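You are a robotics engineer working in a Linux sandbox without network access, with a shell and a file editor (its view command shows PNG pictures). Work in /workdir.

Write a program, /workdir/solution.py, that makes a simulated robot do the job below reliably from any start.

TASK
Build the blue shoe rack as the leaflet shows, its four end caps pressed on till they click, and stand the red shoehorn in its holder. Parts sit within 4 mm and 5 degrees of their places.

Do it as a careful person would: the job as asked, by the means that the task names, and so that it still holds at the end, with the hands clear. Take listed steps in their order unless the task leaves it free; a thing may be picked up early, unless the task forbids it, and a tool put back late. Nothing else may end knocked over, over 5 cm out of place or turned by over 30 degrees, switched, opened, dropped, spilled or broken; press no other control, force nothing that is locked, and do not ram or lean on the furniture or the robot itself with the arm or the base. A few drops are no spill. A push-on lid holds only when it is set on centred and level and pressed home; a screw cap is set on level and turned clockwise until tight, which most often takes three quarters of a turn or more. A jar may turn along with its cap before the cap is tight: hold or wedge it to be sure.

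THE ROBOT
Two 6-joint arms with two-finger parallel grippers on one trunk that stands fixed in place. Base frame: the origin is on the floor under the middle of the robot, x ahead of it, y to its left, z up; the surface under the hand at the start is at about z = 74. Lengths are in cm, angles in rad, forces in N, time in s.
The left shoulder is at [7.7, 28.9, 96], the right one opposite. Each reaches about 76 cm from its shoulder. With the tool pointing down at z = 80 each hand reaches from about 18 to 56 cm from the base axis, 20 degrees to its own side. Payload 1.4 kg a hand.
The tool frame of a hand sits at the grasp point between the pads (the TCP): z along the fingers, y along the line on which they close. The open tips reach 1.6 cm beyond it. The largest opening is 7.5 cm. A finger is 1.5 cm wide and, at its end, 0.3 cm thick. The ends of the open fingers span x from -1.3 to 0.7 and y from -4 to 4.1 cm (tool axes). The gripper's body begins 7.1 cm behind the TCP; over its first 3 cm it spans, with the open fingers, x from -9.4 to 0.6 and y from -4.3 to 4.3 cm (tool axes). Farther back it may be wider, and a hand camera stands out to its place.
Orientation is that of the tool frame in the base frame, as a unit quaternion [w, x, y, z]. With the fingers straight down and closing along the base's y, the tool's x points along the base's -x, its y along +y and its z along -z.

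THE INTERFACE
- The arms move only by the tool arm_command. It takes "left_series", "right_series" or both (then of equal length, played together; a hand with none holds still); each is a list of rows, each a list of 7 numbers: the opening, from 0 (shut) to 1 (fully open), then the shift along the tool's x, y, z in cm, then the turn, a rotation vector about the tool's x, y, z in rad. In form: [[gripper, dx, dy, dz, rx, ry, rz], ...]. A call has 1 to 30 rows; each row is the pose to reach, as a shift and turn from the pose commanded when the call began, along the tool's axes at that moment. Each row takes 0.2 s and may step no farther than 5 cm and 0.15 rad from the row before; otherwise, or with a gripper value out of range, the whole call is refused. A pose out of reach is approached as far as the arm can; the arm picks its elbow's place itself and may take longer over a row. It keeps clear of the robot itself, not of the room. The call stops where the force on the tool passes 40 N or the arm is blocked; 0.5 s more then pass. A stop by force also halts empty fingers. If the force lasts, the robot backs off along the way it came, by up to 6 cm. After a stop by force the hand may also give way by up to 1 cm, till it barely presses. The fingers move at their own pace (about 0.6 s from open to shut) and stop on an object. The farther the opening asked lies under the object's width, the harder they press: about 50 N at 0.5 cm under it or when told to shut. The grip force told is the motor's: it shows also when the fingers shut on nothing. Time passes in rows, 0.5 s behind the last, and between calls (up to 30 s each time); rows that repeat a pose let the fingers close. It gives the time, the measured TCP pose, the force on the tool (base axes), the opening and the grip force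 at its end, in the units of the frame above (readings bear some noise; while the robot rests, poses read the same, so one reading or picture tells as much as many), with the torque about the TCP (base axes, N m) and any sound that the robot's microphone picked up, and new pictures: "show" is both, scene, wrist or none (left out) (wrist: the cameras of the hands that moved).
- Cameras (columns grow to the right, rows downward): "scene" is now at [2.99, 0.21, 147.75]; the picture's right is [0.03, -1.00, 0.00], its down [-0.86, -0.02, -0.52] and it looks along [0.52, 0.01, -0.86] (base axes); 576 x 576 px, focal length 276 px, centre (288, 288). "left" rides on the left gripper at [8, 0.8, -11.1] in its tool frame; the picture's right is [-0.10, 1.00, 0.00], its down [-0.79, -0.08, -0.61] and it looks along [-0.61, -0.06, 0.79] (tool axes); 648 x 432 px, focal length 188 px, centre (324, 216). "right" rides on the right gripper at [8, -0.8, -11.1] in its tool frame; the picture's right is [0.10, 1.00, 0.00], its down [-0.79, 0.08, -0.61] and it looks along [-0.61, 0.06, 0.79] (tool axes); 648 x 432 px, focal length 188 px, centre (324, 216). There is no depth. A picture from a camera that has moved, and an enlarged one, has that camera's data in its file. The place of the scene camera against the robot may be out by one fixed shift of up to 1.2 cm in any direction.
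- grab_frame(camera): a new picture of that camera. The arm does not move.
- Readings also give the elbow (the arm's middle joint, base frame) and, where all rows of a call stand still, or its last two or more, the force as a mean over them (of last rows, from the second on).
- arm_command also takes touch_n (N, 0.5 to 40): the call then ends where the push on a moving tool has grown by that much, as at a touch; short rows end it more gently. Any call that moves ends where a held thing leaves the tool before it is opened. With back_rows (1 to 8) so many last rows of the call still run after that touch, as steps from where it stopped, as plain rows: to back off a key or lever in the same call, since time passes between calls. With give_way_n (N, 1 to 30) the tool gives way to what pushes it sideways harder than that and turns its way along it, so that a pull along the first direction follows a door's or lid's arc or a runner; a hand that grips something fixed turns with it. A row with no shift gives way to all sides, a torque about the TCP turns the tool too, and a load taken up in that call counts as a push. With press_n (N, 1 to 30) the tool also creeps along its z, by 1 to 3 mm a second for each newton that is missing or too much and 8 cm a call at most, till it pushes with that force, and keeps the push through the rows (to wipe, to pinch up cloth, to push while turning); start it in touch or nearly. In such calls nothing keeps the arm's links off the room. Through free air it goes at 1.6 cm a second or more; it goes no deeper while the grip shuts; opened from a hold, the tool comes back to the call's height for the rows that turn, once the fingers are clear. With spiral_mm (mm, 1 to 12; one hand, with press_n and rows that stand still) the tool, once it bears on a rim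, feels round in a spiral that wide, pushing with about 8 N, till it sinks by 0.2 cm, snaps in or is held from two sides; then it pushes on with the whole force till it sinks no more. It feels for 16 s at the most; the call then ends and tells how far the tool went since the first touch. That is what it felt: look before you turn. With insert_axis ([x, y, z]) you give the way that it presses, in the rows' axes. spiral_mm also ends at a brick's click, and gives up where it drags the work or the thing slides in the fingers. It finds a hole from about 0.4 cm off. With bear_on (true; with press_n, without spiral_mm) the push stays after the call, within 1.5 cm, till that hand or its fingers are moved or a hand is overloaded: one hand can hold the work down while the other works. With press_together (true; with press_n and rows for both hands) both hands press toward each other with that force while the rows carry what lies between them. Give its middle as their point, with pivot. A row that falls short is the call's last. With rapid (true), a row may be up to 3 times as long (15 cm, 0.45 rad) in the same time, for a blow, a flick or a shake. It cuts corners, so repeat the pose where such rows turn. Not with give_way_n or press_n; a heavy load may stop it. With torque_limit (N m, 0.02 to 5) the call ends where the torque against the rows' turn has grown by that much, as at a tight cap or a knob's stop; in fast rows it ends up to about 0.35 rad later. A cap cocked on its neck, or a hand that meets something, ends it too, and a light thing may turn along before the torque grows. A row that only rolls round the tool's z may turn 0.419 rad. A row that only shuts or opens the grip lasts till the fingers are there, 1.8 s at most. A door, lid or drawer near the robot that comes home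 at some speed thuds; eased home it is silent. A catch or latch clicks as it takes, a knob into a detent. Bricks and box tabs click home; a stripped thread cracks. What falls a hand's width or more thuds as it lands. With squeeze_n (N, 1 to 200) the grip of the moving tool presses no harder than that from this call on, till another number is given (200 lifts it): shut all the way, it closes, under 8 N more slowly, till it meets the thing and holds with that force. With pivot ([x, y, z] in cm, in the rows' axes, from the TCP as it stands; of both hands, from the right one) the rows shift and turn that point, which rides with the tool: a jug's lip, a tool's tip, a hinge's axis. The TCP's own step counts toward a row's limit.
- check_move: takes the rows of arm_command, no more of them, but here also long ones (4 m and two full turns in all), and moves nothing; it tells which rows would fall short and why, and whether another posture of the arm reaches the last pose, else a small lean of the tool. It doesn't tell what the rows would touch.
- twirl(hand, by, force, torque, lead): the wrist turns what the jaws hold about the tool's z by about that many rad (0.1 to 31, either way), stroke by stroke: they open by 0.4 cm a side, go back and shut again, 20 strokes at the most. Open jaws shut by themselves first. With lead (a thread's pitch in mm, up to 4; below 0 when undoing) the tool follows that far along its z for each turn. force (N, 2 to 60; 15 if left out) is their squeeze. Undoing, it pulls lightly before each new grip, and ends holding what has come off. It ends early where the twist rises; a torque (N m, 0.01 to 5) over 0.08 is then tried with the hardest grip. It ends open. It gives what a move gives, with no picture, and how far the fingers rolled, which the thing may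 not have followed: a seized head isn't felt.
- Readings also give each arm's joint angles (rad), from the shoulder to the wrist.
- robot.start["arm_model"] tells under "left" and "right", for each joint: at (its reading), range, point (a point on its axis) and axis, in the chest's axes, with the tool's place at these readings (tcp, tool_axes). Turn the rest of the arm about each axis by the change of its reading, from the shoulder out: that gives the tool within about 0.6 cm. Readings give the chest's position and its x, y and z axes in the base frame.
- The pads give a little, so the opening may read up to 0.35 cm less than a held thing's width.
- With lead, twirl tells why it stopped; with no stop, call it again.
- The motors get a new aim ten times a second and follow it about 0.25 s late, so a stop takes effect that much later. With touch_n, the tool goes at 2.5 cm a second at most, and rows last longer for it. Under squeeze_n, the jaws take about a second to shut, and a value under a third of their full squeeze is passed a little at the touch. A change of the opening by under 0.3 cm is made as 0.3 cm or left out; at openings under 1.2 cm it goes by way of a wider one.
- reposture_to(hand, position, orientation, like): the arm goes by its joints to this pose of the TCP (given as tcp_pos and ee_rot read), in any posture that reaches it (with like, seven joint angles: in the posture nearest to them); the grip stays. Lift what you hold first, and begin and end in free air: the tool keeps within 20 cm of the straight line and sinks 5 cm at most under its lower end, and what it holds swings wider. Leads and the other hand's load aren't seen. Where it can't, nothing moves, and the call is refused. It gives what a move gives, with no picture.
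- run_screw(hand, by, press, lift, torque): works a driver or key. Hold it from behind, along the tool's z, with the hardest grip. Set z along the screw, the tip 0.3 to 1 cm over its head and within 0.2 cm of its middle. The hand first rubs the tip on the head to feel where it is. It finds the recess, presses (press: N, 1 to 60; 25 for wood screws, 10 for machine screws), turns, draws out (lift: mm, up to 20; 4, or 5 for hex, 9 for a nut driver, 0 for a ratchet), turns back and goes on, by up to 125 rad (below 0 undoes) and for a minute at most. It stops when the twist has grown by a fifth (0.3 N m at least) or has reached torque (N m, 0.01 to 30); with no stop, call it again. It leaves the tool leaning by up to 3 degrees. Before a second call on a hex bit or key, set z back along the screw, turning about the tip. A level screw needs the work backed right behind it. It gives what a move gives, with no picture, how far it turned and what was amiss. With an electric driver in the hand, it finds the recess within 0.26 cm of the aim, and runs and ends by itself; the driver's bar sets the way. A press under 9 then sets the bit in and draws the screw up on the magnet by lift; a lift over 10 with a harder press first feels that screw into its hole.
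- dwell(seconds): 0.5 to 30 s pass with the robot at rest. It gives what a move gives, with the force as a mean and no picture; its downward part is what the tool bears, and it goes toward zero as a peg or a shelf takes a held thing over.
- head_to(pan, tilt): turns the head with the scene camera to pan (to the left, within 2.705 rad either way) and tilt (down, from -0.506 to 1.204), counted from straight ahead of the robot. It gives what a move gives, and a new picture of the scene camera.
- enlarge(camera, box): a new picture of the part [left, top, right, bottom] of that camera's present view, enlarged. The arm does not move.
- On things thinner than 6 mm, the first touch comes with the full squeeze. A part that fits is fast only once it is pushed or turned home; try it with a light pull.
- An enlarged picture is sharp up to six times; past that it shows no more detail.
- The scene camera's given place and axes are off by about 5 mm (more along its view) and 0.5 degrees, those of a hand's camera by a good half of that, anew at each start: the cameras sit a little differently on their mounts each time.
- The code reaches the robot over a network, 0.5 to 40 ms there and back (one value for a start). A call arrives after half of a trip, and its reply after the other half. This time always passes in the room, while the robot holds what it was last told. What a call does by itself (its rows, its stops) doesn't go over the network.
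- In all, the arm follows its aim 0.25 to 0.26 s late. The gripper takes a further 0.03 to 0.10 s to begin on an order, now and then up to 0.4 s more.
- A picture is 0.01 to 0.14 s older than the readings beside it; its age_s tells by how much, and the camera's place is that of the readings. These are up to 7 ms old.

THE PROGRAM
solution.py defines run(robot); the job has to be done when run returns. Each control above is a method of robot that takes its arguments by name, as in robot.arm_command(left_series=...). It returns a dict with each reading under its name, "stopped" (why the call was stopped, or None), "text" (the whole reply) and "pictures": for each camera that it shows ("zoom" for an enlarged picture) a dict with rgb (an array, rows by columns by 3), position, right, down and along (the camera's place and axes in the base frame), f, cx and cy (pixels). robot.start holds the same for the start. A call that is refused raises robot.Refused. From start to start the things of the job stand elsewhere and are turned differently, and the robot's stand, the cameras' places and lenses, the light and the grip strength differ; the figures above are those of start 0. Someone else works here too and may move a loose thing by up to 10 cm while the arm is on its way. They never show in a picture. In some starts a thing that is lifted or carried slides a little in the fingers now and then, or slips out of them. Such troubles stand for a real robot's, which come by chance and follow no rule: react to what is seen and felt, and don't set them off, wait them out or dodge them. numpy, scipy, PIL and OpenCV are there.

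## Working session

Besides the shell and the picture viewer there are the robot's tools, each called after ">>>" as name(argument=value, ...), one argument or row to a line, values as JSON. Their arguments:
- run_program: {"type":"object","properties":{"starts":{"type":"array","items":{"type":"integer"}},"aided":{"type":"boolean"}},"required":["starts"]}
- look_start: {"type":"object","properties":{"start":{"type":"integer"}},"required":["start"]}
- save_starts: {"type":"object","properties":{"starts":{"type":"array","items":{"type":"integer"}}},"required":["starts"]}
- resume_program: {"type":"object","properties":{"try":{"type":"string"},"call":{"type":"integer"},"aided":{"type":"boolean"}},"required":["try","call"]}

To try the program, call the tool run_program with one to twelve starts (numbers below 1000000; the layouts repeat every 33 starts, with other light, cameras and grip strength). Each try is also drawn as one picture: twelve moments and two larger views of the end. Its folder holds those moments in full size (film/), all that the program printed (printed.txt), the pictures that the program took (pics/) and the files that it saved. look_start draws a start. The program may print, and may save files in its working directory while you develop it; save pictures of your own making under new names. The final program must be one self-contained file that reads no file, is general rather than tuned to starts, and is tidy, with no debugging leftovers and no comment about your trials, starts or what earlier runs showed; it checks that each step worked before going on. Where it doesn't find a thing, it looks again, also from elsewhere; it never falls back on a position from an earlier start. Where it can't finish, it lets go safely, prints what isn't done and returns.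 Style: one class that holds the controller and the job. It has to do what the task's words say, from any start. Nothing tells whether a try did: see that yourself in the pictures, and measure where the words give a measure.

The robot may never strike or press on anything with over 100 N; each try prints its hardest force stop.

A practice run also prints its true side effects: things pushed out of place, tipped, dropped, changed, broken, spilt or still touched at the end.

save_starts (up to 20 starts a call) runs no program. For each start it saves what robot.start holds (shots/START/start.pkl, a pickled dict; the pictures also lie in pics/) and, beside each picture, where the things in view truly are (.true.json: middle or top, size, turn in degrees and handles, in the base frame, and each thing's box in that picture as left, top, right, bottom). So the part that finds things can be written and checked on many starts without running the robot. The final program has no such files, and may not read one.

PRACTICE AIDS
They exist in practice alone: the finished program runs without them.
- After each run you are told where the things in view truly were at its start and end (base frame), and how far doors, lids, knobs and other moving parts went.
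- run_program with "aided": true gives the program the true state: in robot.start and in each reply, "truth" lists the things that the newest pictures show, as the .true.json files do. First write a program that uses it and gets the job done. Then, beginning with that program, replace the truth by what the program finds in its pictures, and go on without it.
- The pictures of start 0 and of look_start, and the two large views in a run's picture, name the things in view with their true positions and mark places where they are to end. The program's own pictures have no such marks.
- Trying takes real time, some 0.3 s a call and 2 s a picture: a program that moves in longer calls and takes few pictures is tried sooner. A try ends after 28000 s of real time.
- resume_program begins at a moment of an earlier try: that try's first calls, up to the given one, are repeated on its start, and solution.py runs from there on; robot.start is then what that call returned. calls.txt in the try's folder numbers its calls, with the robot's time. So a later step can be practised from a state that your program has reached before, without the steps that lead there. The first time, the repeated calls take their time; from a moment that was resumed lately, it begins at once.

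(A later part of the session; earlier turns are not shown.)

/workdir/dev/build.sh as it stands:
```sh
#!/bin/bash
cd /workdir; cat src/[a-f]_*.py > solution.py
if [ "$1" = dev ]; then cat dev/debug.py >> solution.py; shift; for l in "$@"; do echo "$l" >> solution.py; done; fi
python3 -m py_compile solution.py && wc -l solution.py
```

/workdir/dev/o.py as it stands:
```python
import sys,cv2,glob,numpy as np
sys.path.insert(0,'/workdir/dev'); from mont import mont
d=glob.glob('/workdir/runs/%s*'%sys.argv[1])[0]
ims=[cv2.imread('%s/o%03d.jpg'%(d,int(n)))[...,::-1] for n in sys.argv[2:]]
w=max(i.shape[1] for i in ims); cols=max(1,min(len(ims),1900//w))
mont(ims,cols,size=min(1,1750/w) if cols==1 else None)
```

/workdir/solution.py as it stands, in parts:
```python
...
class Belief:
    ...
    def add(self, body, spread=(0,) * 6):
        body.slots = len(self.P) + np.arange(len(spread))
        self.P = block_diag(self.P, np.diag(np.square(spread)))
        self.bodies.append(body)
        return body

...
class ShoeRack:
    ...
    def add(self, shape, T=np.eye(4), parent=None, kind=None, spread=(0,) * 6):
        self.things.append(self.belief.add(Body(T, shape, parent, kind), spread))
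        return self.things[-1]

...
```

>>> run_program(
  starts=[0,1,2,3,5,7,9,10,12,15,17,19],
  aided=true,
)

```text
start 0: the program ran to its end; ended at 987 s after 548 calls; force stops 0; side effects: rack cap is still touched; picture: runs/020_start0/film.png
truly, at the start (base frame, cm): blue rack foot middle [46.1, 0.9, 75.8], turned -179.0 degrees; steel rail middle [42.1, 42.0, 76.0], turned -7.0 degrees; steel rail middle [41.7, 38.9, 76.0], turned -7.0 degrees; steel rail middle [41.3, 35.8, 76.0], turned -7.0 degrees; steel rail middle [40.9, 32.7, 76.0], turned -7.0 degrees; steel rail middle [40.5, 29.7, 76.0], turned -7.0 degrees; steel rail middle [40.1, 26.6, 76.0], turned -7.0 degrees; steel rail middle [39.7, 23.5, 76.0], turned -7.0 degrees; steel rail middle [39.3, 20.4, 76.0], turned -7.0 degrees; grey rack post middle [48.4, -30.4, 84.1], turned -93.0 degrees; grey rack post middle [53.1, -30.6, 84.1], turned -93.0 degrees; grey rack post middle [57.8, -30.9, 84.1], turned -93.0 degrees; grey rack post middle [62.5, -31.1, 84.1], turned -93.0 degrees; blue side frame middle [50.1, -15.8, 75.3], turned -92.0 degrees; blue side frame middle [65.4, -23.2, 75.3], turned -98.0 degrees; red shoehorn middle [43.7, -30.6, 82.1], turned -93.0 degrees
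truly, at the end (base frame, cm): blue rack foot middle [39.1, -7.4, 75.8], turned -55.0 degrees; steel rail middle [42.1, 41.7, 76.0], turned -7.0 degrees; steel rail middle [40.2, -5.5, 76.9], turned -55.0 degrees; steel rail middle [43.5, -3.3, 76.9], turned -55.0 degrees; steel rail middle [36.9, -7.7, 76.9], turned -55.0 degrees; steel rail middle [33.6, -10.0, 76.9], turned -55.0 degrees; steel rail middle [40.1, 26.4, 76.0], turned -8.0 degrees; steel rail middle [39.7, 23.3, 76.0], turned -7.0 degrees; steel rail middle [39.3, 20.2, 76.0], turned -7.0 degrees; grey rack post middle [39.0, 10.2, 84.4], turned -85.0 degrees; grey rack post middle [54.3, -12.1, 84.3], turned -111.0 degrees; grey rack post middle [22.9, -1.0, 84.4], turned -99.0 degrees; grey rack post middle [38.1, -23.3, 84.3], turned -146.0 degrees; blue side frame middle [31.0, 4.7, 91.1], turned -55.0 degrees; blue side frame middle [46.2, -17.7, 91.1], turned 125.0 degrees; blue end cap middle [39.1, 10.4, 93.6], turned 50.0 degrees
                                                     ~^^^^^^^^^^^^^^^^^^
  File "solution.py", line 1747, in _
    _state["verbose"] = True; r = f(self, *a); _state["verbose"] = False; return r
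                                  ~^^^^^^^^^^
  File "solution.py", line 1721, in g
    try: r = f(self, *a, **k)
             ~^^^^^^^^^^^^^^^
  File "solution.py", line 1523, in press
    if self.clicked or arm.force[2] > self.PRESS or self.reply["stopped"] or size(gap(start, arm.T)[:3]) > 1.8:
                                      ^^^^^^^^^^
AttributeError: 'ShoeRack' object has no attribute 'PRESS'

start 1: the program ran to its end; ended at 863 s after 503 calls; force stops 0; side effects: rack cap is still touched; picture: runs/020_start1/film.png
truly, at the start (base frame, cm): blue rack foot middle [56.3, -7.3, 75.8], turned -89.0 degrees; steel rail middle [55.6, 38.1, 76.0], turned -8.0 degrees; steel rail middle [55.2, 35.0, 76.0], turned -8.0 degrees; steel rail middle [54.8, 31.9, 76.0], turned -8.0 degrees; steel rail middle [54.3, 28.9, 76.0], turned -8.0 degrees; steel rail middle [53.9, 25.8, 76.0], turned -8.0 degrees; steel rail middle [53.5, 22.7, 76.0], turned -8.0 degrees; steel rail middle [53.1, 19.6, 76.0], turned -8.0 degrees; steel rail middle [52.7, 16.6, 76.0], turned -8.0 degrees; grey rack post middle [48.9, -45.2, 84.1], turned -93.0 degrees; grey rack post middle [53.5, -45.5, 84.1], turned -93.0 degrees; grey rack post middle [58.2, -45.8, 84.1], turned -93.0 degrees; grey rack post middle [62.9, -46.0, 84.1], turned -93.0 degrees; blue side frame middle [52.6, -27.0, 75.3], turned -94.0 degrees; blue side frame middle [28.1, -19.7, 75.3], turned -10.0 degrees; red shoehorn middle [44.1, -45.5, 82.1], turned -93.0 degrees
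truly, at the end (base frame, cm): blue rack foot middle [39.5, -6.5, 75.8], turned -54.0 degrees; steel rail middle [55.6, 38.0, 76.0], turned -8.0 degrees; steel rail middle [40.6, -4.6, 76.9], turned -54.0 degrees; steel rail middle [43.8, -2.2, 76.9], turned -54.0 degrees; steel rail middle [37.4, -7.0, 76.9], turned -54.0 degrees; steel rail middle [34.3, -9.4, 76.9], turned -54.0 degrees; steel rail middle [53.5, 22.7, 76.0], turned -8.0 degrees; steel rail middle [53.1, 19.6, 76.0], turned -8.0 degrees; steel rail middle [52.7, 16.5, 76.0], turned -8.0 degrees; grey rack post middle [38.9, 11.1, 84.4], turned -69.0 degrees; grey rack post middle [54.9, -10.8, 84.3], turned -113.0 degrees; grey rack post middle [23.2, -0.6, 84.4], turned -99.0 degrees; blue side frame middle [47.0, -16.6, 91.1], turned 126.0 degrees; blue side frame middle [31.1, 5.4, 91.1], turned -54.0 degrees; red shoehorn middle [44.2, -45.5, 82.1], turned -93.0 degrees; blue end cap middle [39.0, 11.3, 93.6], turned 20.0 degrees
                                                     ~^^^^^^^^^^^^^^^^^^
  File "solution.py", line 1747, in _
    _state["verbose"] = True; r = f(self, *a); _state["verbose"] = False; return r
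                                  ~^^^^^^^^^^
  File "solution.py", line 1721, in g
    try: r = f(self, *a, **k)
             ~^^^^^^^^^^^^^^^
  File "solution.py", line 1523, in press
    if self.clicked or arm.force[2] > self.PRESS or self.reply["stopped"] or size(gap(start, arm.T)[:3]) > 1.8:
                                      ^^^^^^^^^^
AttributeError: 'ShoeRack' object has no attribute 'PRESS'

start 2: the program ran to its end; ended at 584 s after 368 calls; force stops 0; side effects: rack post is still touched; picture: runs/020_start2/film.png
truly, at the start (base frame, cm): blue rack foot middle [41.6, -4.2, 75.8], turned 99.0 degrees; steel rail middle [48.3, 41.2, 76.0], turned 3.0 degrees; steel rail middle [48.5, 38.1, 76.0], turned 3.0 degrees; steel rail middle [48.6, 35.0, 76.0], turned 3.0 degrees; steel rail middle [48.8, 31.9, 76.0], turned 3.0 degrees; steel rail middle [48.9, 28.9, 76.0], turned 3.0 degrees; steel rail middle [49.1, 25.8, 76.0], turned 3.0 degrees; steel rail middle [49.3, 22.7, 76.0], turned 3.0 degrees; steel rail middle [49.4, 19.6, 76.0], turned 3.0 degrees; grey rack post middle [46.2, -40.5, 84.1], turned -87.0 degrees; grey rack post middle [50.9, -40.3, 84.1], turned -87.0 degrees; grey rack post middle [55.6, -40.0, 84.1], turned -87.0 degrees; grey rack post middle [60.3, -39.8, 84.1], turned -87.0 degrees; blue side frame middle [60.0, -7.8, 75.3], turned -178.0 degrees; blue side frame middle [53.7, -23.6, 75.3], turned 93.0 degrees; red shoehorn middle [41.6, -41.2, 82.1], turned -87.0 degrees
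truly, at the end (base frame, cm): blue rack foot middle [28.6, -2.2, 75.8], turned -47.0 degrees; steel rail middle [48.3, 41.2, 76.0], turned 3.0 degrees; steel rail middle [26.5, -2.8, 76.9], turned -47.0 degrees; steel rail middle [48.6, 35.0, 76.0], turned 3.0 degrees; steel rail middle [48.8, 32.0, 76.0], turned 3.0 degrees; steel rail middle [23.7, -5.6, 76.9], turned -47.0 degrees; steel rail middle [32.4, 2.6, 76.9], turned -47.0 degrees; steel rail middle [29.6, -0.3, 76.9], turned -47.0 degrees; steel rail middle [49.4, 19.6, 76.0], turned 3.0 degrees; grey rack post middle [26.0, 15.1, 84.3], turned -78.0 degrees; grey rack post middle [44.3, -4.8, 84.3], turned -112.0 degrees; grey rack post middle [38.6, -31.6, 107.4], turned -100.0 degrees; grey rack post middle [60.4, -39.8, 84.1], turned -87.0 degrees; blue side frame middle [60.0, -7.8, 75.3], turned -178.0 degrees; blue side frame middle [53.7, -23.6, 75.3], turned 93.0 degrees; red shoehorn middle [41.6, -41.2, 82.1], turned -87.0 degrees
Setback: the rail does not sit
Setback: no free way for the right arm
Setback: no free way for the right arm
Setback: no free way for the right arm
Setback: no free way for the right arm
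Not finished: no free way for the right arm. Not done: posts, side frames, end caps, upper rails, shoehorn.

start 3: the program ran to its end; ended at 712 s after 479 calls; force stops 0; side effects: none; picture: runs/020_start3/film.png
truly, at the start (base frame, cm): blue rack foot middle [37.3, -3.9, 75.8], turned -84.0 degrees; steel rail middle [50.1, 42.8, 76.0], turned -1.0 degrees; steel rail middle [50.1, 39.7, 76.0], turned -1.0 degrees; steel rail middle [50.0, 36.6, 76.0], turned -1.0 degrees; steel rail middle [50.0, 33.5, 76.0], turned -1.0 degrees; steel rail middle [49.9, 30.4, 76.0], turned -1.0 degrees; steel rail middle [49.9, 27.3, 76.0], turned -1.0 degrees; steel rail middle [49.9, 24.2, 76.0], turned -1.0 degrees; steel rail middle [49.8, 21.1, 76.0], turned -1.0 degrees; grey rack post middle [49.2, -29.9, 84.1], turned -101.0 degrees; grey rack post middle [53.8, -30.8, 84.1], turned -101.0 degrees; grey rack post middle [58.5, -31.7, 84.1], turned -101.0 degrees; grey rack post middle [63.1, -32.6, 84.1], turned -101.0 degrees; blue side frame middle [52.7, -23.1, 75.3], turned -89.0 degrees; blue side frame middle [58.5, -2.6, 75.3], turned -5.0 degrees; red shoehorn middle [44.5, -29.5, 82.1], turned -101.0 degrees
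truly, at the end (base frame, cm): blue rack foot middle [37.3, -3.9, 75.8], turned -84.0 degrees; steel rail middle [50.1, 42.8, 76.0], turned -1.0 degrees; steel rail middle [50.1, 39.7, 76.0], turned -1.0 degrees; steel rail middle [50.0, 36.6, 76.0], turned -1.0 degrees; steel rail middle [31.2, -3.7, 76.9], turned -84.0 degrees; steel rail middle [35.2, -3.3, 76.9], turned -84.0 degrees; steel rail middle [39.2, -2.8, 76.9], turned -84.0 degrees; steel rail middle [43.1, -2.2, 76.9], turned -83.0 degrees; steel rail middle [49.8, 21.1, 76.0], turned -1.0 degrees; grey rack post middle [45.4, 11.5, 84.3], turned -70.0 degrees; grey rack post middle [48.4, -15.3, 84.3], turned -129.0 degrees; grey rack post middle [25.9, 9.3, 84.3], turned -85.0 degrees; grey rack post middle [30.4, -16.5, 78.4], turned -35.0 degrees; blue side frame middle [52.7, -23.1, 75.3], turned -89.0 degrees; blue side frame middle [58.5, -2.6, 75.3], turned -5.0 degrees; red shoehorn middle [44.5, -29.5, 82.1], turned -101.0 degrees
Setback: the rail does not sit
Setback: the post is not at its seat
Setback: no post is to be seen
Setback: no post is to be seen
Setback: no post is to be seen
Not finished: no post is to be seen. Not done: posts, side frames, end caps, upper rails, shoehorn.

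start 5: the program ran to its end; ended at 968 s after 565 calls; force stops 0; side effects: rack cap is still touched; picture: runs/020_start5/film.png
truly, at the start (base frame, cm): blue rack foot middle [45.3, 4.0, 75.8], turned -164.0 degrees; steel rail middle [44.5, 46.5, 76.0], turned 16.0 degrees; steel rail middle [45.3, 43.5, 76.0], turned 16.0 degrees; steel rail middle [46.2, 40.6, 76.0], turned 16.0 degrees; steel rail middle [47.0, 37.6, 76.0], turned 16.0 degrees; steel rail middle [47.9, 34.6, 76.0], turned 16.0 degrees; steel rail middle [48.7, 31.6, 76.0], turned 16.0 degrees; steel rail middle [49.6, 28.6, 76.0], turned 16.0 degrees; steel rail middle [50.4, 25.7, 76.0], turned 16.0 degrees; grey rack post middle [47.3, -33.5, 84.1], turned -91.0 degrees; grey rack post middle [52.0, -33.6, 84.1], turned -91.0 degrees; grey rack post middle [56.7, -33.7, 84.1], turned -91.0 degrees; grey rack post middle [61.4, -33.8, 84.1], turned -91.0 degrees; blue side frame middle [41.4, -15.5, 75.3], turned 93.0 degrees; blue side frame middle [48.2, -20.1, 75.3], turned 92.0 degrees; red shoehorn middle [42.6, -33.9, 82.1], turned -91.0 degrees
truly, at the end (base frame, cm): blue rack foot middle [39.6, -5.2, 75.8], turned -50.0 degrees; steel rail middle [44.5, 46.5, 76.0], turned 16.0 degrees; steel rail middle [45.3, 43.5, 76.0], turned 16.0 degrees; steel rail middle [46.2, 40.6, 76.0], turned 16.0 degrees; steel rail middle [37.5, -5.9, 77.0], turned -50.0 degrees; steel rail middle [40.5, -3.2, 76.9], turned -50.0 degrees; steel rail middle [43.5, -0.6, 76.9], turned -50.0 degrees; steel rail middle [34.4, -8.4, 76.9], turned -50.0 degrees; steel rail middle [50.4, 25.7, 76.0], turned 16.0 degrees; grey rack post middle [55.2, -8.4, 84.4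], turned -76.0 degrees; grey rack post middle [37.7, 12.2, 84.3], turned -64.0 degrees; grey rack post middle [40.2, -21.1, 84.4], turned -142.0 degrees; grey rack post middle [22.7, -0.5, 84.3], turned -33.0 degrees; blue side frame middle [30.2, 5.8, 91.1], turned -49.0 degrees; blue side frame middle [47.8, -14.8, 91.1], turned 130.0 degrees; red shoehorn middle [42.7, -33.9, 82.1], turned -91.0 degrees
Setback: the side frame slipped out of the fingers
                                                     ~^^^^^^^^^^^^^^^^^^
  File "solution.py", line 1747, in _
    _state["verbose"] = True; r = f(self, *a); _state["verbose"] = False; return r
                                  ~^^^^^^^^^^
  File "solution.py", line 1721, in g
    try: r = f(self, *a, **k)
             ~^^^^^^^^^^^^^^^
  File "solution.py", line 1523, in press
    if self.clicked or arm.force[2] > self.PRESS or self.reply["stopped"] or size(gap(start, arm.T)[:3]) > 1.8:
                                      ^^^^^^^^^^
AttributeError: 'ShoeRack' object has no attribute 'PRESS'

start 7: the program ran to its end; ended at 779 s after 488 calls; force stops 0; side effects: none; picture: runs/020_start7/film.png
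truly, at the start (base frame, cm): blue rack foot middle [43.8, 2.2, 75.8], turned -25.0 degrees; steel rail middle [53.0, 46.6, 76.0], turned 3.0 degrees; steel rail middle [53.1, 43.5, 76.0], turned 3.0 degrees; steel rail middle [53.3, 40.4, 76.0], turned 3.0 degrees; steel rail middle [53.5, 37.3, 76.0], turned 3.0 degrees; steel rail middle [53.6, 34.2, 76.0], turned 3.0 degrees; steel rail middle [53.8, 31.1, 76.0], turned 3.0 degrees; steel rail middle [53.9, 28.0, 76.0], turned 3.0 degrees; steel rail middle [54.1, 24.9, 76.0], turned 3.0 degrees; grey rack post middle [43.1, -31.1, 84.1], turned -93.0 degrees; grey rack post middle [47.8, -31.3, 84.1], turned -93.0 degrees; grey rack post middle [52.5, -31.5, 84.1], turned -93.0 degrees; grey rack post middle [57.2, -31.7, 84.1], turned -93.0 degrees; blue side frame middle [65.5, -29.5, 75.3], turned 166.0 degrees; blue side frame middle [35.5, -24.7, 75.3], turned 87.0 degrees; red shoehorn middle [38.4, -31.3, 82.1], turned -93.0 degrees
truly, at the end (base frame, cm): blue rack foot middle [39.8, -4.3, 75.8], turned -50.0 degrees; steel rail middle [53.0, 46.5, 76.0], turned 3.0 degrees; steel rail middle [53.2, 43.4, 76.0], turned 3.0 degrees; steel rail middle [53.3, 40.3, 76.0], turned 3.0 degrees; steel rail middle [40.6, -2.2, 76.9], turned -50.0 degrees; steel rail middle [34.5, -7.4, 76.9], turned -50.0 degrees; steel rail middle [37.6, -4.8, 76.9], turned -50.0 degrees; steel rail middle [43.8, 0.2, 76.9], turned -50.0 degrees; steel rail middle [54.1, 24.8, 76.0], turned 3.0 degrees; grey rack post middle [55.3, -7.6, 84.3], turned -95.0 degrees; grey rack post middle [38.0, 13.1, 84.3], turned -59.0 degrees; grey rack post middle [40.3, -20.2, 84.3], turned -141.0 degrees; grey rack post middle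 [30.1, -15.2, 76.5], turned 21.0 degrees; blue side frame middle [65.5, -29.5, 75.3], turned 166.0 degrees; blue side frame middle [35.5, -24.7, 75.3], turned 87.0 degrees; red shoehorn middle [38.4, -31.4, 82.1], turned -93.0 degrees
Setback: the post is not at its seat
Setback: no post is to be seen
Setback: no post is to be seen
Setback: no post is to be seen
Not finished: no post is to be seen. Not done: posts, side frames, end caps, upper rails, shoehorn.

start 9: the program ran to its end; ended at 797 s after 487 calls; force stops 0; side effects: rack cap is still touched; picture: runs/020_start9/film.png
truly, at the start (base frame, cm): blue rack foot middle [48.3, 2.9, 75.8], turned -92.0 degrees; steel rail middle [47.2, 45.4, 76.0], turned 5.0 degrees; steel rail middle [47.5, 42.3, 76.0], turned 5.0 degrees; steel rail middle [47.8, 39.3, 76.0], turned 5.0 degrees; steel rail middle [48.0, 36.2, 76.0], turned 5.0 degrees; steel rail middle [48.3, 33.1, 76.0], turned 5.0 degrees; steel rail middle [48.6, 30.0, 76.0], turned 5.0 degrees; steel rail middle [48.9, 26.9, 76.0], turned 5.0 degrees; steel rail middle [49.2, 23.8, 76.0], turned 5.0 degrees; grey rack post middle [56.0, -34.2, 84.1], turned -93.0 degrees; grey rack post middle [60.7, -34.5, 84.1], turned -93.0 degrees; grey rack post middle [65.4, -34.7, 84.1], turned -93.0 degrees; grey rack post middle [70.1, -35.0, 84.1], turned -93.0 degrees; blue side frame middle [45.9, -19.0, 75.3], turned -97.0 degrees; blue side frame middle [52.8, -26.0, 75.3], turned 86.0 degrees; red shoehorn middle [51.3, -34.5, 82.1], turned -93.0 degrees
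truly, at the end (base frame, cm): blue rack foot middle [39.1, -5.6, 75.8], turned -54.0 degrees; steel rail middle [47.2, 45.5, 76.0], turned 5.0 degrees; steel rail middle [33.7, -8.3, 76.9], turned -54.0 degrees; steel rail middle [40.2, -3.7, 76.9], turned -54.0 degrees; steel rail middle [43.3, -1.3, 76.9], turned -54.0 degrees; steel rail middle [36.9, -6.0, 76.9], turned -54.0 degrees; steel rail middle [48.6, 30.1, 76.0], turned 5.0 degrees; steel rail middle [48.9, 27.0, 76.0], turned 5.0 degrees; steel rail middle [49.2, 23.9, 76.0], turned 5.0 degrees; grey rack post middle [38.6, 12.0, 84.4], turned -53.0 degrees; grey rack post middle [22.8, 0.3, 84.4], turned 52.0 degrees; grey rack post middle [38.6, -21.6, 84.3], turned -146.0 degrees; blue side frame middle [30.7, 6.3, 91.1], turned -54.0 degrees; blue side frame middle [46.6, -15.8, 91.1], turned 126.0 degrees; blue end cap middle [38.7, 12.1, 93.6], turned -50.0 degrees; blue end cap middle [71.8, -45.8, 75.0], turned -18.0 degrees
                                                     ~^^^^^^^^^^^^^^^^^^
  File "solution.py", line 1747, in _
    _state["verbose"] = True; r = f(self, *a); _state["verbose"] = False; return r
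                                  ~^^^^^^^^^^
  File "solution.py", line 1721, in g
    try: r = f(self, *a, **k)
             ~^^^^^^^^^^^^^^^
  File "solution.py", line 1523, in press
    if self.clicked or arm.force[2] > self.PRESS or self.reply["stopped"] or size(gap(start, arm.T)[:3]) > 1.8:
                                      ^^^^^^^^^^
AttributeError: 'ShoeRack' object has no attribute 'PRESS'

start 10: the program ran to its end; ended at 2001 s after 1367 calls; force stops 0; side effects: none; picture: runs/020_start10/film.png
truly, at the start (base frame, cm): blue rack foot middle [52.1, 2.7, 75.8], turned -176.0 degrees; steel rail middle [50.8, 44.0, 76.0], turned -25.0 degrees; steel rail middle [49.5, 41.2, 76.0], turned -25.0 degrees; steel rail middle [48.1, 38.4, 76.0], turned -25.0 degrees; steel rail middle [46.8, 35.6, 76.0], turned -25.0 degrees; steel rail middle [45.5, 32.8, 76.0], turned -25.0 degrees; steel rail middle [44.2, 30.0, 76.0], turned -25.0 degrees; steel rail middle [42.9, 27.2, 76.0], turned -25.0 degrees; steel rail middle [41.5, 24.4, 76.0], turned -25.0 degrees; grey rack post middle [42.4, -30.2, 84.1], turned -87.0 degrees; grey rack post middle [47.1, -29.9, 84.1], turned -87.0 degrees; grey rack post middle [51.8, -29.7, 84.1], turned -87.0 degrees; grey rack post middle [56.5, -29.5, 84.1], turned -87.0 degrees; blue side frame middle [52.9, -12.5, 75.3], turned 96.0 degrees; blue side frame middle [64.9, -20.7, 75.3], turned 88.0 degrees; red shoehorn middle [37.7, -30.9, 82.1], turned -87.0 degrees
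truly, at the end (base frame, cm): blue rack foot middle [40.7, -6.6, 75.8], turned -51.0 degrees; steel rail middle [50.6, 43.7, 76.0], turned -25.0 degrees; steel rail middle [44.7, -2.0, 77.0], turned -51.0 degrees; steel rail middle [41.7, -4.6, 76.9], turned -51.0 degrees; steel rail middle [35.3, -9.5, 76.9], turned -51.0 degrees; steel rail middle [45.3, 32.3, 76.0], turned -25.0 degrees; steel rail middle [38.5, -7.1, 76.9], turned -51.0 degrees; steel rail middle [42.7, 26.7, 76.0], turned -25.0 degrees; steel rail middle [41.4, 24.1, 76.0], turned -25.0 degrees; grey rack post middle [56.2, -10.1, 84.3], turned -81.0 degrees; grey rack post middle [39.1, 10.8, 84.3], turned -64.0 degrees; grey rack post middle [41.0, -22.5, 84.3], turned -142.0 degrees; grey rack post middle [23.9, -1.6, 84.3], turned -129.0 degrees; blue side frame middle [48.7, -16.3, 91.1], turned 129.0 degrees; blue side frame middle [43.0, -44.7, 75.3], turned 79.0 degrees; red shoehorn middle [37.8, -30.9, 82.1], turned -87.0 degrees
Setback: the side frame slipped out of the fingers
Setback: the side frame would not go into its seat
Setback: the side frame would not go into its seat
Setback: the side frame would not go into its seat
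Setback: the side frame would not go into its seat
Not finished: the side frame would not go into its seat. Not done: side frames, end caps, upper rails, shoehorn.

start 12: the program ran to its end; ended at 927 s after 563 calls; force stops 0; side effects: rack cap is still touched; picture: runs/020_start12/film.png
truly, at the start (base frame, cm): blue rack foot middle [38.7, 7.6, 75.8], turned -9.0 degrees; steel rail middle [43.1, 49.7, 76.0], turned 6.0 degrees; steel rail middle [43.4, 46.7, 76.0], turned 6.0 degrees; steel rail middle [43.7, 43.6, 76.0], turned 6.0 degrees; steel rail middle [44.1, 40.5, 76.0], turned 6.0 degrees; steel rail middle [44.4, 37.4, 76.0], turned 6.0 degrees; steel rail middle [44.7, 34.3, 76.0], turned 6.0 degrees; steel rail middle [45.1, 31.2, 76.0], turned 6.0 degrees; steel rail middle [45.4, 28.2, 76.0], turned 6.0 degrees; grey rack post middle [49.3, -30.3, 84.1], turned -82.0 degrees; grey rack post middle [54.0, -29.6, 84.1], turned -82.0 degrees; grey rack post middle [58.6, -28.9, 84.1], turned -82.0 degrees; grey rack post middle [63.3, -28.2, 84.1], turned -82.0 degrees; blue side frame middle [54.7, -13.8, 75.3], turned -89.0 degrees; blue side frame middle [31.5, -23.7, 75.3], turned 19.0 degrees; red shoehorn middle [44.8, -31.4, 82.1], turned -82.0 degrees
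truly, at the end (base frame, cm): blue rack foot middle [39.6, -3.5, 75.8], turned -49.0 degrees; steel rail middle [43.1, 49.7, 76.0], turned 6.0 degrees; steel rail middle [43.4, 46.7, 76.0], turned 6.0 degrees; steel rail middle [43.7, 43.6, 76.0], turned 6.0 degrees; steel rail middle [37.5, -4.0, 76.9], turned -49.0 degrees; steel rail middle [34.5, -6.6, 76.9], turned -49.0 degrees; steel rail middle [40.5, -1.4, 76.9], turned -49.0 degrees; steel rail middle [43.6, 1.1, 76.9], turned -49.0 degrees; steel rail middle [45.4, 28.2, 76.0], turned 6.0 degrees; grey rack post middle [55.4, -6.4, 84.4], turned -61.0 degrees; grey rack post middle [37.6, 13.9, 84.3], turned -48.0 degrees; grey rack post middle [40.6, -19.2, 84.4], turned -139.0 degrees; grey rack post middle [22.8, 1.1, 84.3], turned -20.0 degrees; blue side frame middle [30.2, 7.5, 91.1], turned -49.0 degrees; blue side frame middle [48.1, -12.8, 91.1], turned 131.0 degrees; red shoehorn middle [44.8, -31.4, 82.1], turned -82.0 degrees
Setback: the end cap is not where it was
                                                     ~^^^^^^^^^^^^^^^^^^
  File "solution.py", line 1747, in _
    _state["verbose"] = True; r = f(self, *a); _state["verbose"] = False; return r
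                                  ~^^^^^^^^^^
  File "solution.py", line 1721, in g
    try: r = f(self, *a, **k)
             ~^^^^^^^^^^^^^^^
  File "solution.py", line 1523, in press
    if self.clicked or arm.force[2] > self.PRESS or self.reply["stopped"] or size(gap(start, arm.T)[:3]) > 1.8:
                                      ^^^^^^^^^^
AttributeError: 'ShoeRack' object has no attribute 'PRESS'

start 15: the program ran to its end; ended at 792 s after 482 calls; force stops 0; side effects: none; picture: runs/020_start15/film.png
truly, at the start (base frame, cm): blue rack foot middle [52.1, 12.9, 75.8], turned -86.0 degrees; steel rail middle [51.9, 55.7, 76.0], turned -3.0 degrees; steel rail middle [51.7, 52.6, 76.0], turned -3.0 degrees; steel rail middle [51.5, 49.5, 76.0], turned -3.0 degrees; steel rail middle [51.3, 46.4, 76.0], turned -3.0 degrees; steel rail middle [51.1, 43.3, 76.0], turned -3.0 degrees; steel rail middle [51.0, 40.3, 76.0], turned -3.0 degrees; steel rail middle [50.8, 37.2, 76.0], turned -3.0 degrees; steel rail middle [50.6, 34.1, 76.0], turned -3.0 degrees; grey rack post middle [51.2, -22.7, 84.1], turned -87.0 degrees; grey rack post middle [55.9, -22.5, 84.1], turned -87.0 degrees; grey rack post middle [60.6, -22.2, 84.1], turned -87.0 degrees; grey rack post middle [65.3, -21.9, 84.1], turned -87.0 degrees; blue side frame middle [29.8, 0.7, 75.3], turned -19.0 degrees; blue side frame middle [54.3, -11.5, 75.3], turned -115.0 degrees; red shoehorn middle [46.6, -23.5, 82.1], turned -87.0 degrees
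truly, at the end (base frame, cm): blue rack foot middle [38.7, -2.2, 75.8], turned -45.0 degrees; steel rail middle [51.9, 55.6, 76.0], turned -3.0 degrees; steel rail middle [51.7, 52.5, 76.0], turned -3.0 degrees; steel rail middle [39.5, -0.1, 77.0], turned -45.0 degrees; steel rail middle [36.6, -2.9, 76.9], turned -45.0 degrees; steel rail middle [51.1, 43.2, 76.0], turned -3.0 degrees; steel rail middle [33.9, -5.8, 76.9], turned -45.0 degrees; steel rail middle [42.3, 2.7, 76.9], turned -45.0 degrees; steel rail middle [50.6, 33.9, 76.0], turned -3.0 degrees; grey rack post middle [54.5, -4.2, 84.3], turned -59.0 degrees; grey rack post middle [35.5, 15.0, 84.3], turned -46.0 degrees; grey rack post middle [45.8, -17.8, 78.2], turned 62.0 degrees; grey rack post middle [40.6, -18.0, 84.3], turned -139.0 degrees; blue side frame middle [24.9, 27.8, 75.3], turned -180.0 degrees; blue side frame middle [32.9, -26.6, 75.3], turned -140.0 degrees; red shoehorn middle [46.6, -23.5, 82.1], turned -87.0 degrees
Setback: the post is not at its seat
Setback: no post is to be seen
Setback: no post is to be seen
Setback: no post is to be seen
Setback: no post is to be seen
Not finished: no post is to be seen. Not done: posts, side frames, end caps, upper rails, shoehorn.

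start 17: the program ran to its end; ended at 1064 s after 658 calls; force stops 0; side effects: rack cap is still touched; picture: runs/020_start17/film.png
truly, at the start (base frame, cm): blue rack foot middle [47.7, 2.0, 75.8], turned -178.0 degrees; steel rail middle [40.9, 42.8, 76.0], turned 6.0 degrees; steel rail middle [41.2, 39.7, 76.0], turned 6.0 degrees; steel rail middle [41.6, 36.6, 76.0], turned 6.0 degrees; steel rail middle [41.9, 33.5, 76.0], turned 6.0 degrees; steel rail middle [42.2, 30.4, 76.0], turned 6.0 degrees; steel rail middle [42.5, 27.3, 76.0], turned 6.0 degrees; steel rail middle [42.8, 24.3, 76.0], turned 6.0 degrees; steel rail middle [43.1, 21.2, 76.0], turned 6.0 degrees; grey rack post middle [48.3, -32.7, 84.1], turned -82.0 degrees; grey rack post middle [53.0, -32.1, 84.1], turned -82.0 degrees; grey rack post middle [57.6, -31.5, 84.1], turned -82.0 degrees; grey rack post middle [62.3, -30.8, 84.1], turned -82.0 degrees; blue side frame middle [24.0, -27.7, 75.3], turned 17.0 degrees; blue side frame middle [43.0, -20.9, 75.3], turned 124.0 degrees; red shoehorn middle [43.7, -33.9, 82.1], turned -82.0 degrees
truly, at the end (base frame, cm): blue rack foot middle [40.8, -6.2, 75.8], turned -49.0 degrees; steel rail middle [40.9, 42.8, 76.0], turned 6.0 degrees; steel rail middle [41.2, 39.7, 76.0], turned 6.0 degrees; steel rail middle [38.6, -6.7, 76.9], turned -49.0 degrees; steel rail middle [41.9, 33.5, 76.0], turned 6.0 degrees; steel rail middle [35.6, -9.4, 76.9], turned -49.0 degrees; steel rail middle [41.6, -4.1, 77.0], turned -49.0 degrees; steel rail middle [44.6, -1.6, 76.9], turned -49.0 degrees; steel rail middle [43.1, 21.2, 76.0], turned 6.0 degrees; grey rack post middle [56.6, -9.3, 84.4], turned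 -79.0 degrees; grey rack post middle [38.7, 11.1, 84.3], turned -63.0 degrees; grey rack post middle [41.7, -22.0, 84.4], turned -140.0 degrees; grey rack post middle [23.9, -1.7, 84.3], turned -33.0 degrees; blue side frame middle [31.3, 4.7, 91.1], turned -49.0 degrees; blue side frame middle [49.3, -15.6, 91.1], turned 131.0 degrees; red shoehorn middle [43.8, -33.9, 82.1], turned -82.0 degrees
Setback: the rail does not sit
Setback: the rail does not sit
Setback: the rail does not sit
                                                     ~^^^^^^^^^^^^^^^^^^
  File "solution.py", line 1747, in _
    _state["verbose"] = True; r = f(self, *a); _state["verbose"] = False; return r
                                  ~^^^^^^^^^^
  File "solution.py", line 1721, in g
    try: r = f(self, *a, **k)
             ~^^^^^^^^^^^^^^^
  File "solution.py", line 1523, in press
    if self.clicked or arm.force[2] > self.PRESS or self.reply["stopped"] or size(gap(start, arm.T)[:3]) > 1.8:
                                      ^^^^^^^^^^
AttributeError: 'ShoeRack' object has no attribute 'PRESS'

start 19: the program ran to its end; ended at 823 s after 511 calls; force stops 0; side effects: rack cap is still touched; picture: runs/020_start19/film.png
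truly, at the start (base frame, cm): blue rack foot middle [47.5, 1.7, 75.8], turned 10.0 degrees; steel rail middle [47.5, 45.1, 76.0], turned 5.0 degrees; steel rail middle [47.8, 42.0, 76.0], turned 5.0 degrees; steel rail middle [48.0, 38.9, 76.0], turned 5.0 degrees; steel rail middle [48.3, 35.8, 76.0], turned 5.0 degrees; steel rail middle [48.6, 32.8, 76.0], turned 5.0 degrees; steel rail middle [48.8, 29.7, 76.0], turned 5.0 degrees; steel rail middle [49.1, 26.6, 76.0], turned 5.0 degrees; steel rail middle [49.4, 23.5, 76.0], turned 5.0 degrees; grey rack post middle [45.7, -32.6, 84.1], turned -85.0 degrees; grey rack post middle [50.4, -32.2, 84.1], turned -85.0 degrees; grey rack post middle [55.1, -31.8, 84.1], turned -85.0 degrees; grey rack post middle [59.8, -31.4, 84.1], turned -85.0 degrees; blue side frame middle [60.2, -17.9, 75.3], turned -102.0 degrees; blue side frame middle [53.2, -26.7, 75.3], turned 95.0 degrees; red shoehorn middle [41.1, -33.5, 82.1], turned -85.0 degrees
truly, at the end (base frame, cm): blue rack foot middle [39.4, -2.5, 75.8], turned -54.0 degrees; steel rail middle [47.5, 45.1, 76.0], turned 5.0 degrees; steel rail middle [47.8, 42.0, 76.0], turned 5.0 degrees; steel rail middle [40.5, -0.7, 77.0], turned -54.0 degrees; steel rail middle [34.0, -5.3, 76.9], turned -54.0 degrees; steel rail middle [37.2, -2.9, 76.9], turned -54.0 degrees; steel rail middle [48.8, 25.7, 76.5], turned -1.0 degrees; steel rail middle [43.7, 1.8, 76.9], turned -54.0 degrees; steel rail middle [49.4, 23.5, 76.0], turned 5.0 degrees; grey rack post middle [38.9, 15.0, 84.4], turned -40.0 degrees; grey rack post middle [54.7, -6.8, 84.3], turned -84.0 degrees; grey rack post middle [23.1, 3.4, 84.4], turned -100.0 degrees; blue side frame middle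 [31.1, 9.3, 91.1], turned -54.0 degrees; blue side frame middle [46.9, -12.6, 91.1], turned 126.0 degrees; red shoehorn middle [41.1, -33.6, 82.1], turned -85.0 degrees; blue end cap middle [39.0, 15.1, 93.6], turned -85.0 degrees
Setback: the rail slipped out of the fingers
                                                     ~^^^^^^^^^^^^^^^^^^
  File "solution.py", line 1747, in _
    _state["verbose"] = True; r = f(self, *a); _state["verbose"] = False; return r
                                  ~^^^^^^^^^^
  File "solution.py", line 1721, in g
    try: r = f(self, *a, **k)
             ~^^^^^^^^^^^^^^^
  File "solution.py", line 1523, in press
    if self.clicked or arm.force[2] > self.PRESS or self.reply["stopped"] or size(gap(start, arm.T)[:3]) > 1.8:
                                      ^^^^^^^^^^
AttributeError: 'ShoeRack' object has no attribute 'PRESS'
```

```bash
cd /workdir && cat > dev/lint.py <<'E'
import ast,sys,builtins,re,symtable
src=open('/workdir/solution.py').read().split('# ================================================================ development only')[0]
t=ast.parse(src); defined=set(); used={}
for n in ast.walk(t):
    if isinstance(n,ast.Attribute):
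        if isinstance(n.ctx,ast.Store): defined.add(n.attr)
        else: used.setdefault(n.attr,[]).append(n)
    if isinstance(n,ast.ClassDef):
        for m in n.body:
            if isinstance(m,ast.FunctionDef): defined.add(m.name)
            if isinstance(m,ast.Assign): defined|={x.id for g in m.targets for x in ast.walk(g) if isinstance(x,ast.Name)}
for c in [n for n in t.body if isinstance(n,ast.ClassDef)]:
    cs=[c]+[b for b in t.body if isinstance(b,ast.ClassDef) and b.name in [getattr(x,'id','') for x in c.bases]]
    own={m.name for k in cs for m in k.body if isinstance(m,ast.FunctionDef)}|{x.id for k in cs for m in k.body if isinstance(m,ast.Assign) for g in m.targets for x in ast.walk(g) if isinstance(x,ast.Name)}
    own|={n.attr for k in cs for n in ast.walk(k) if isinstance(n,ast.Attribute) and isinstance(n.ctx,ast.Store) and getattr(n.value,'id','')=='self'}
    sig={m.name:m for k in cs[::-1] for m in k.body if isinstance(m,ast.FunctionDef)}
    for n in ast.walk(c):
        if isinstance(n,ast.Attribute) and getattr(n.value,'id','')=='self' and n.attr not in own: print('UNDEFINED',c.name,n.attr,n.lineno)
        if isinstance(n,ast.Call) and isinstance(n.func,ast.Attribute) and getattr(n.func.value,'id','')=='self' and n.func.attr in sig and not any(isinstance(a,ast.Starred) for a in n.args):
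            a=sig[n.func.attr].args; k=len(a.args)-(not sig[n.func.attr].decorator_list); g=len(n.args)+len(n.keywords)
            if g<k-len(a.defaults) or (g>k and not a.vararg): print('ARGS',n.func.attr,n.lineno)
import numpy as np
known=set(dir(np.ndarray)+dir(list)+dir(dict)+dir(str)+dir(set))|{'cost','arm','part','grip','goal','_replace'}
for a,ns in used.items():
    for n in ns:
        if getattr(n.value,'id','') in 'arm kind part seat plan view body fit room chart thing lens shape other'.split() and a not in defined|known: print('UNKNOWN attr',a,n.lineno)
st=symtable.symtable(src,'s','exec'); G={s.get_name() for s in st.get_symbols() if s.is_assigned() or s.is_imported() or s.is_namespace()}
def walk(s):
    for y in s.get_symbols():
        if y.is_global() and y.is_referenced() and y.get_name() not in G and not hasattr(builtins,y.get_name()): print('UNDEFINED name',y.get_name(),'in',s.get_name())
    for c in s.get_children(): walk(c)
walk(st)
print('unused:',[d for d in sorted(defined|G) if len(re.findall(r'\b%s\b'%d,src))==1 and d!='run'],'long lines:',[i+1 for i,l in enumerate(src.split('\n')) if len(l)>132])
E
sed -i 's#^python3 -m py_compile solution.py && wc -l solution.py#python3 -m py_compile solution.py \&\& wc -l solution.py \&\& python3 dev/lint.py#' dev/build.sh
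cat > dev/s.sh <<'E'
#!/bin/bash
# s.sh RUN_startS PATTERN BEFORE AFTER [max matches]
grep -v -E "checkpoint|^ *[0-9]+ +miss " /workdir/runs/$1/log.txt | grep -m ${5:-1} -E -B $3 -A $4 "$2" | sed -E 's/ +/ /g' | cut -c1-175
E
chmod +x dev/s.sh; dev/build.sh dev; for s in 3 7 15; do echo == $s; dev/s.sh 020_start$s "post is not at its seat" 22 0 | grep -E "pick|LOWER|obs|fingers|path|Setback|heard"; done
```

```text
1834 solution.py
UNDEFINED ShoeRack PRESS 1523
unused: ['on_level'] long lines: []
== 3
 634 obs#77 OK FOOT 0.78/1737 POST 0.74/261 POST 0.95/133 moved 0.02 0.03 | POST err [-0.08 0.05 0.03]
 643 LOWER post from [ 0.05 -0. 0.4 ] got -0.01 of 2.8 trail [0.34 0.45 0.46] F [0.2 1.1 2.5] -> [-1.5 -1.2 7.4]
 647 obs#78 OK FOOT 0.76/1736 POST 0.65/260 POST 0.97/133 moved 0.05 0.12 | POST err [0.08 0.21 0.03]
 654 LOWER post from [ 0.02 -0.02 0.32] got -0.01 of 2.8 trail [0.21 0.4 0.46] F [-0.1 0.7 1.3] -> [-0.4 -0.6 6.1]
 658 obs#79 OK FOOT 0.76/1732 POST 0.64/259 POST 0.98/133 moved 0.08 0.21 | POST err [ 0.07 0.23 -0.02]
 665 obs#80 OK FOOT 0.76/1716 POST 0.67/260 POST 0.94/133 moved 0.04 0.01 | POST err [ 0.12 0.15 -0.03]
 669 LOWER post from [-0.04 -0.02 0.34] got 0.08 of 2.8 trail [0.24 0.32 0.37] F [-0.2 0.4 1.9] -> [-0.6 -0.4 6.2]
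 673 obs#81 OK FOOT 0.76/1721 POST 0.60/262 POST 0.92/133 moved 0.04 0.06 | POST err [ 0.09 0.27 -0.08]
 690 LOWER post from [ 0.03 -0.01 0.33] got 2.97 of 2.8 trail [-0.28 -0.16 -0.19] F [-0.4 -0.1 2.5] -> [-0.5 -0.9 4.3]
 691 fingers 2.5 -> 2.46 F [-1.6 -0.7 0.8]
 693 obs#82 FAIL FOOT 0.70/1612 POST 0.35/261 POST 0.93/133 moved 0.00 0.00 | POST err [-1.48 -0.93 5.82]
 693 obs#83 FAIL FOOT 0.71/1618 POST 0.35/262 POST 0.92/133 moved 0.00 0.00 | POST err [-1.48 -0.93 5.82]
 693 !! Setback the post is not at its seat
== 7
 707 LOWER post from [0.12 0.07 0.23] got 0.01 of 2.8 trail [0.37 0.11 0.44] F [-1.7 -4.9 -2.3] -> [-0.4 0.2 11.9]
 711 obs#68 OK FOOT 0.70/1391 POST 0.80/215 POST 0.82/83 moved 0.06 0.15 | POST err [ 0.75 0.01 -0.05]
 719 obs#69 OK FOOT 0.69/1380 POST 0.80/199 POST 0.89/85 moved 0.03 0.01 | POST err [ 0.8 0.01 -0.07]
 725 LOWER post from [0.02 0.01 0.26] got 0.01 of 2.8 trail [0.51 0.18 0.45] F [-0.5 1.3 2.1] -> [-1.4 -2.3 9.9]
 729 obs#70 OK FOOT 0.69/1370 POST 0.78/208 POST 0.85/88 moved 0.08 0.25 | POST err [ 0.86 0.05 -0.07]
 734 obs#71 OK FOOT 0.70/1363 POST 0.81/195 POST 0.91/92 moved 0.02 0.04 | POST err [ 0.82 -0. -0.02]
 738 LOWER post from [-0.06 0.03 0.35] got 0.02 of 2.8 trail [ 0.31 -0.06 0.42] F [-0.8 0.4 2.5] -> [ 1.1 -0.2 9.1]
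 742 obs#72 OK FOOT 0.68/1360 POST 0.74/196 POST 0.92/92 moved 0.09 0.12 | POST err [ 0.89 0.08 -0.02]
 747 obs#73 OK FOOT 0.67/1346 POST 0.82/196 POST 0.80/95 moved 0.09 0.04 | POST err [ 0.83 0.11 -0.04]
 756 LOWER post from [-0.04 -0.01 0.33] got 2.79 of 2.8 trail [-0.15 -0.21 -0.01] F [-0.1 2.1 1.7] -> [0.1 0.1 2. ]
 758 fingers 2.5 -> 2.44 F [-1.1 -3.8 0.4]
 760 obs#74 FAIL FOOT 0.67/1345 POST 0.26/158 POST 0.80/61 moved 0.00 0.00 | POST err [-7.12 15.61 7.72]
 760 obs#75 FAIL FOOT 0.68/1343 POST 0.32/154 POST 0.93/61 moved 0.00 0.00 | POST err [-7.12 15.61 7.72]
 760 !! Setback the post is not at its seat
== 15
 600 path right 3 to (41.0 -17.6 93.2|h-30 t36 l0) gaps [1.65 2. ]
 612 obs#65 OK FOOT 0.82/1278 POST 0.95/229 POST 0.00/0 moved 0.10 0.10 | POST err [ 0.12 -0.09 -0.11]
 622 obs#66 OK FOOT 0.84/1238 POST 0.95/232 POST 0.00/0 moved 0.18 0.01 | POST err [ 0.13 -0.16 -0.12]
 633 LOWER post from [-0.05 0.03 0.31] got 0.24 of 2.8 trail [ 0.67 -0.13 0.73] F [-1.5 -0.3 1.3] -> [-1.3 -0.6 11.5]
 637 obs#67 OK FOOT 0.79/1239 POST 0.75/239 POST 0.00/0 moved 0.09 0.13 | POST err [ 0.61 -0.29 -0.09]
 642 obs#68 OK FOOT 0.79/1243 POST 0.74/239 POST 0.00/0 moved 0.05 0.03 | POST err [ 0.58 -0.31 -0.17]
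 646 LOWER post from [ 0.02 -0.04 0.41] got 0.11 of 2.8 trail [ 0.39 -0.16 0.33] F [-0.7 0.9 1.2] -> [1.6 2.4 9.5]
 650 obs#69 OK FOOT 0.78/1241 POST 0.65/241 POST 0.00/0 moved 0.04 0.13 | POST err [ 0.61 -0.37 -0.12]
 654 obs#70 OK FOOT 0.79/1238 POST 0.68/242 POST 0.00/0 moved 0.02 0.05 | POST err [ 0.62 -0.3 -0.03]
 666 LOWER post from [-0.01 -0.06 0.33] got 2.51 of 2.8 trail [0.1 0.06 0.3 ] F [-0.7 0.6 0.7] -> [-0.9 -0.2 8.4]
 667 fingers 2.5 -> 2.45 F [-0.6 0.5 2.2]
 669 obs#71 FAIL FOOT 0.78/1265 POST 0.40/196 POST 0.00/0 moved 0.00 0.00 | POST err [-5.27 -0.21 6.02]
 669 obs#72 FAIL FOOT 0.79/1265 POST 0.37/196 POST 0.00/0 moved 0.00 0.00 | POST err [-5.27 -0.21 6.02]
 669 !! Setback the post is not at its seat
```

```bash
cd /workdir && python3 dev/o.py 020_start15 66 67 70; dev/s.sh 020_start15 "post is not at its seat" 26 0 | grep -E "pick|settle"
```

```text
 595 settle x1 [0.11 0.12 0.08]
 622 settle x3 [-0.01 0.03 -0.01]
 630 settle x2 [-0.05 0.03 -0.04]
 637 settle x1 [0.11 0.02 0. ]
 642 settle x1 [ 0.04 -0. 0.03]
 650 settle x1 [-0.1 0.06 -0.02]
 654 settle x1 [-0.05 -0.04 -0.03]
 659 settle x1 [-0.01 -0.06 -0.02]
```

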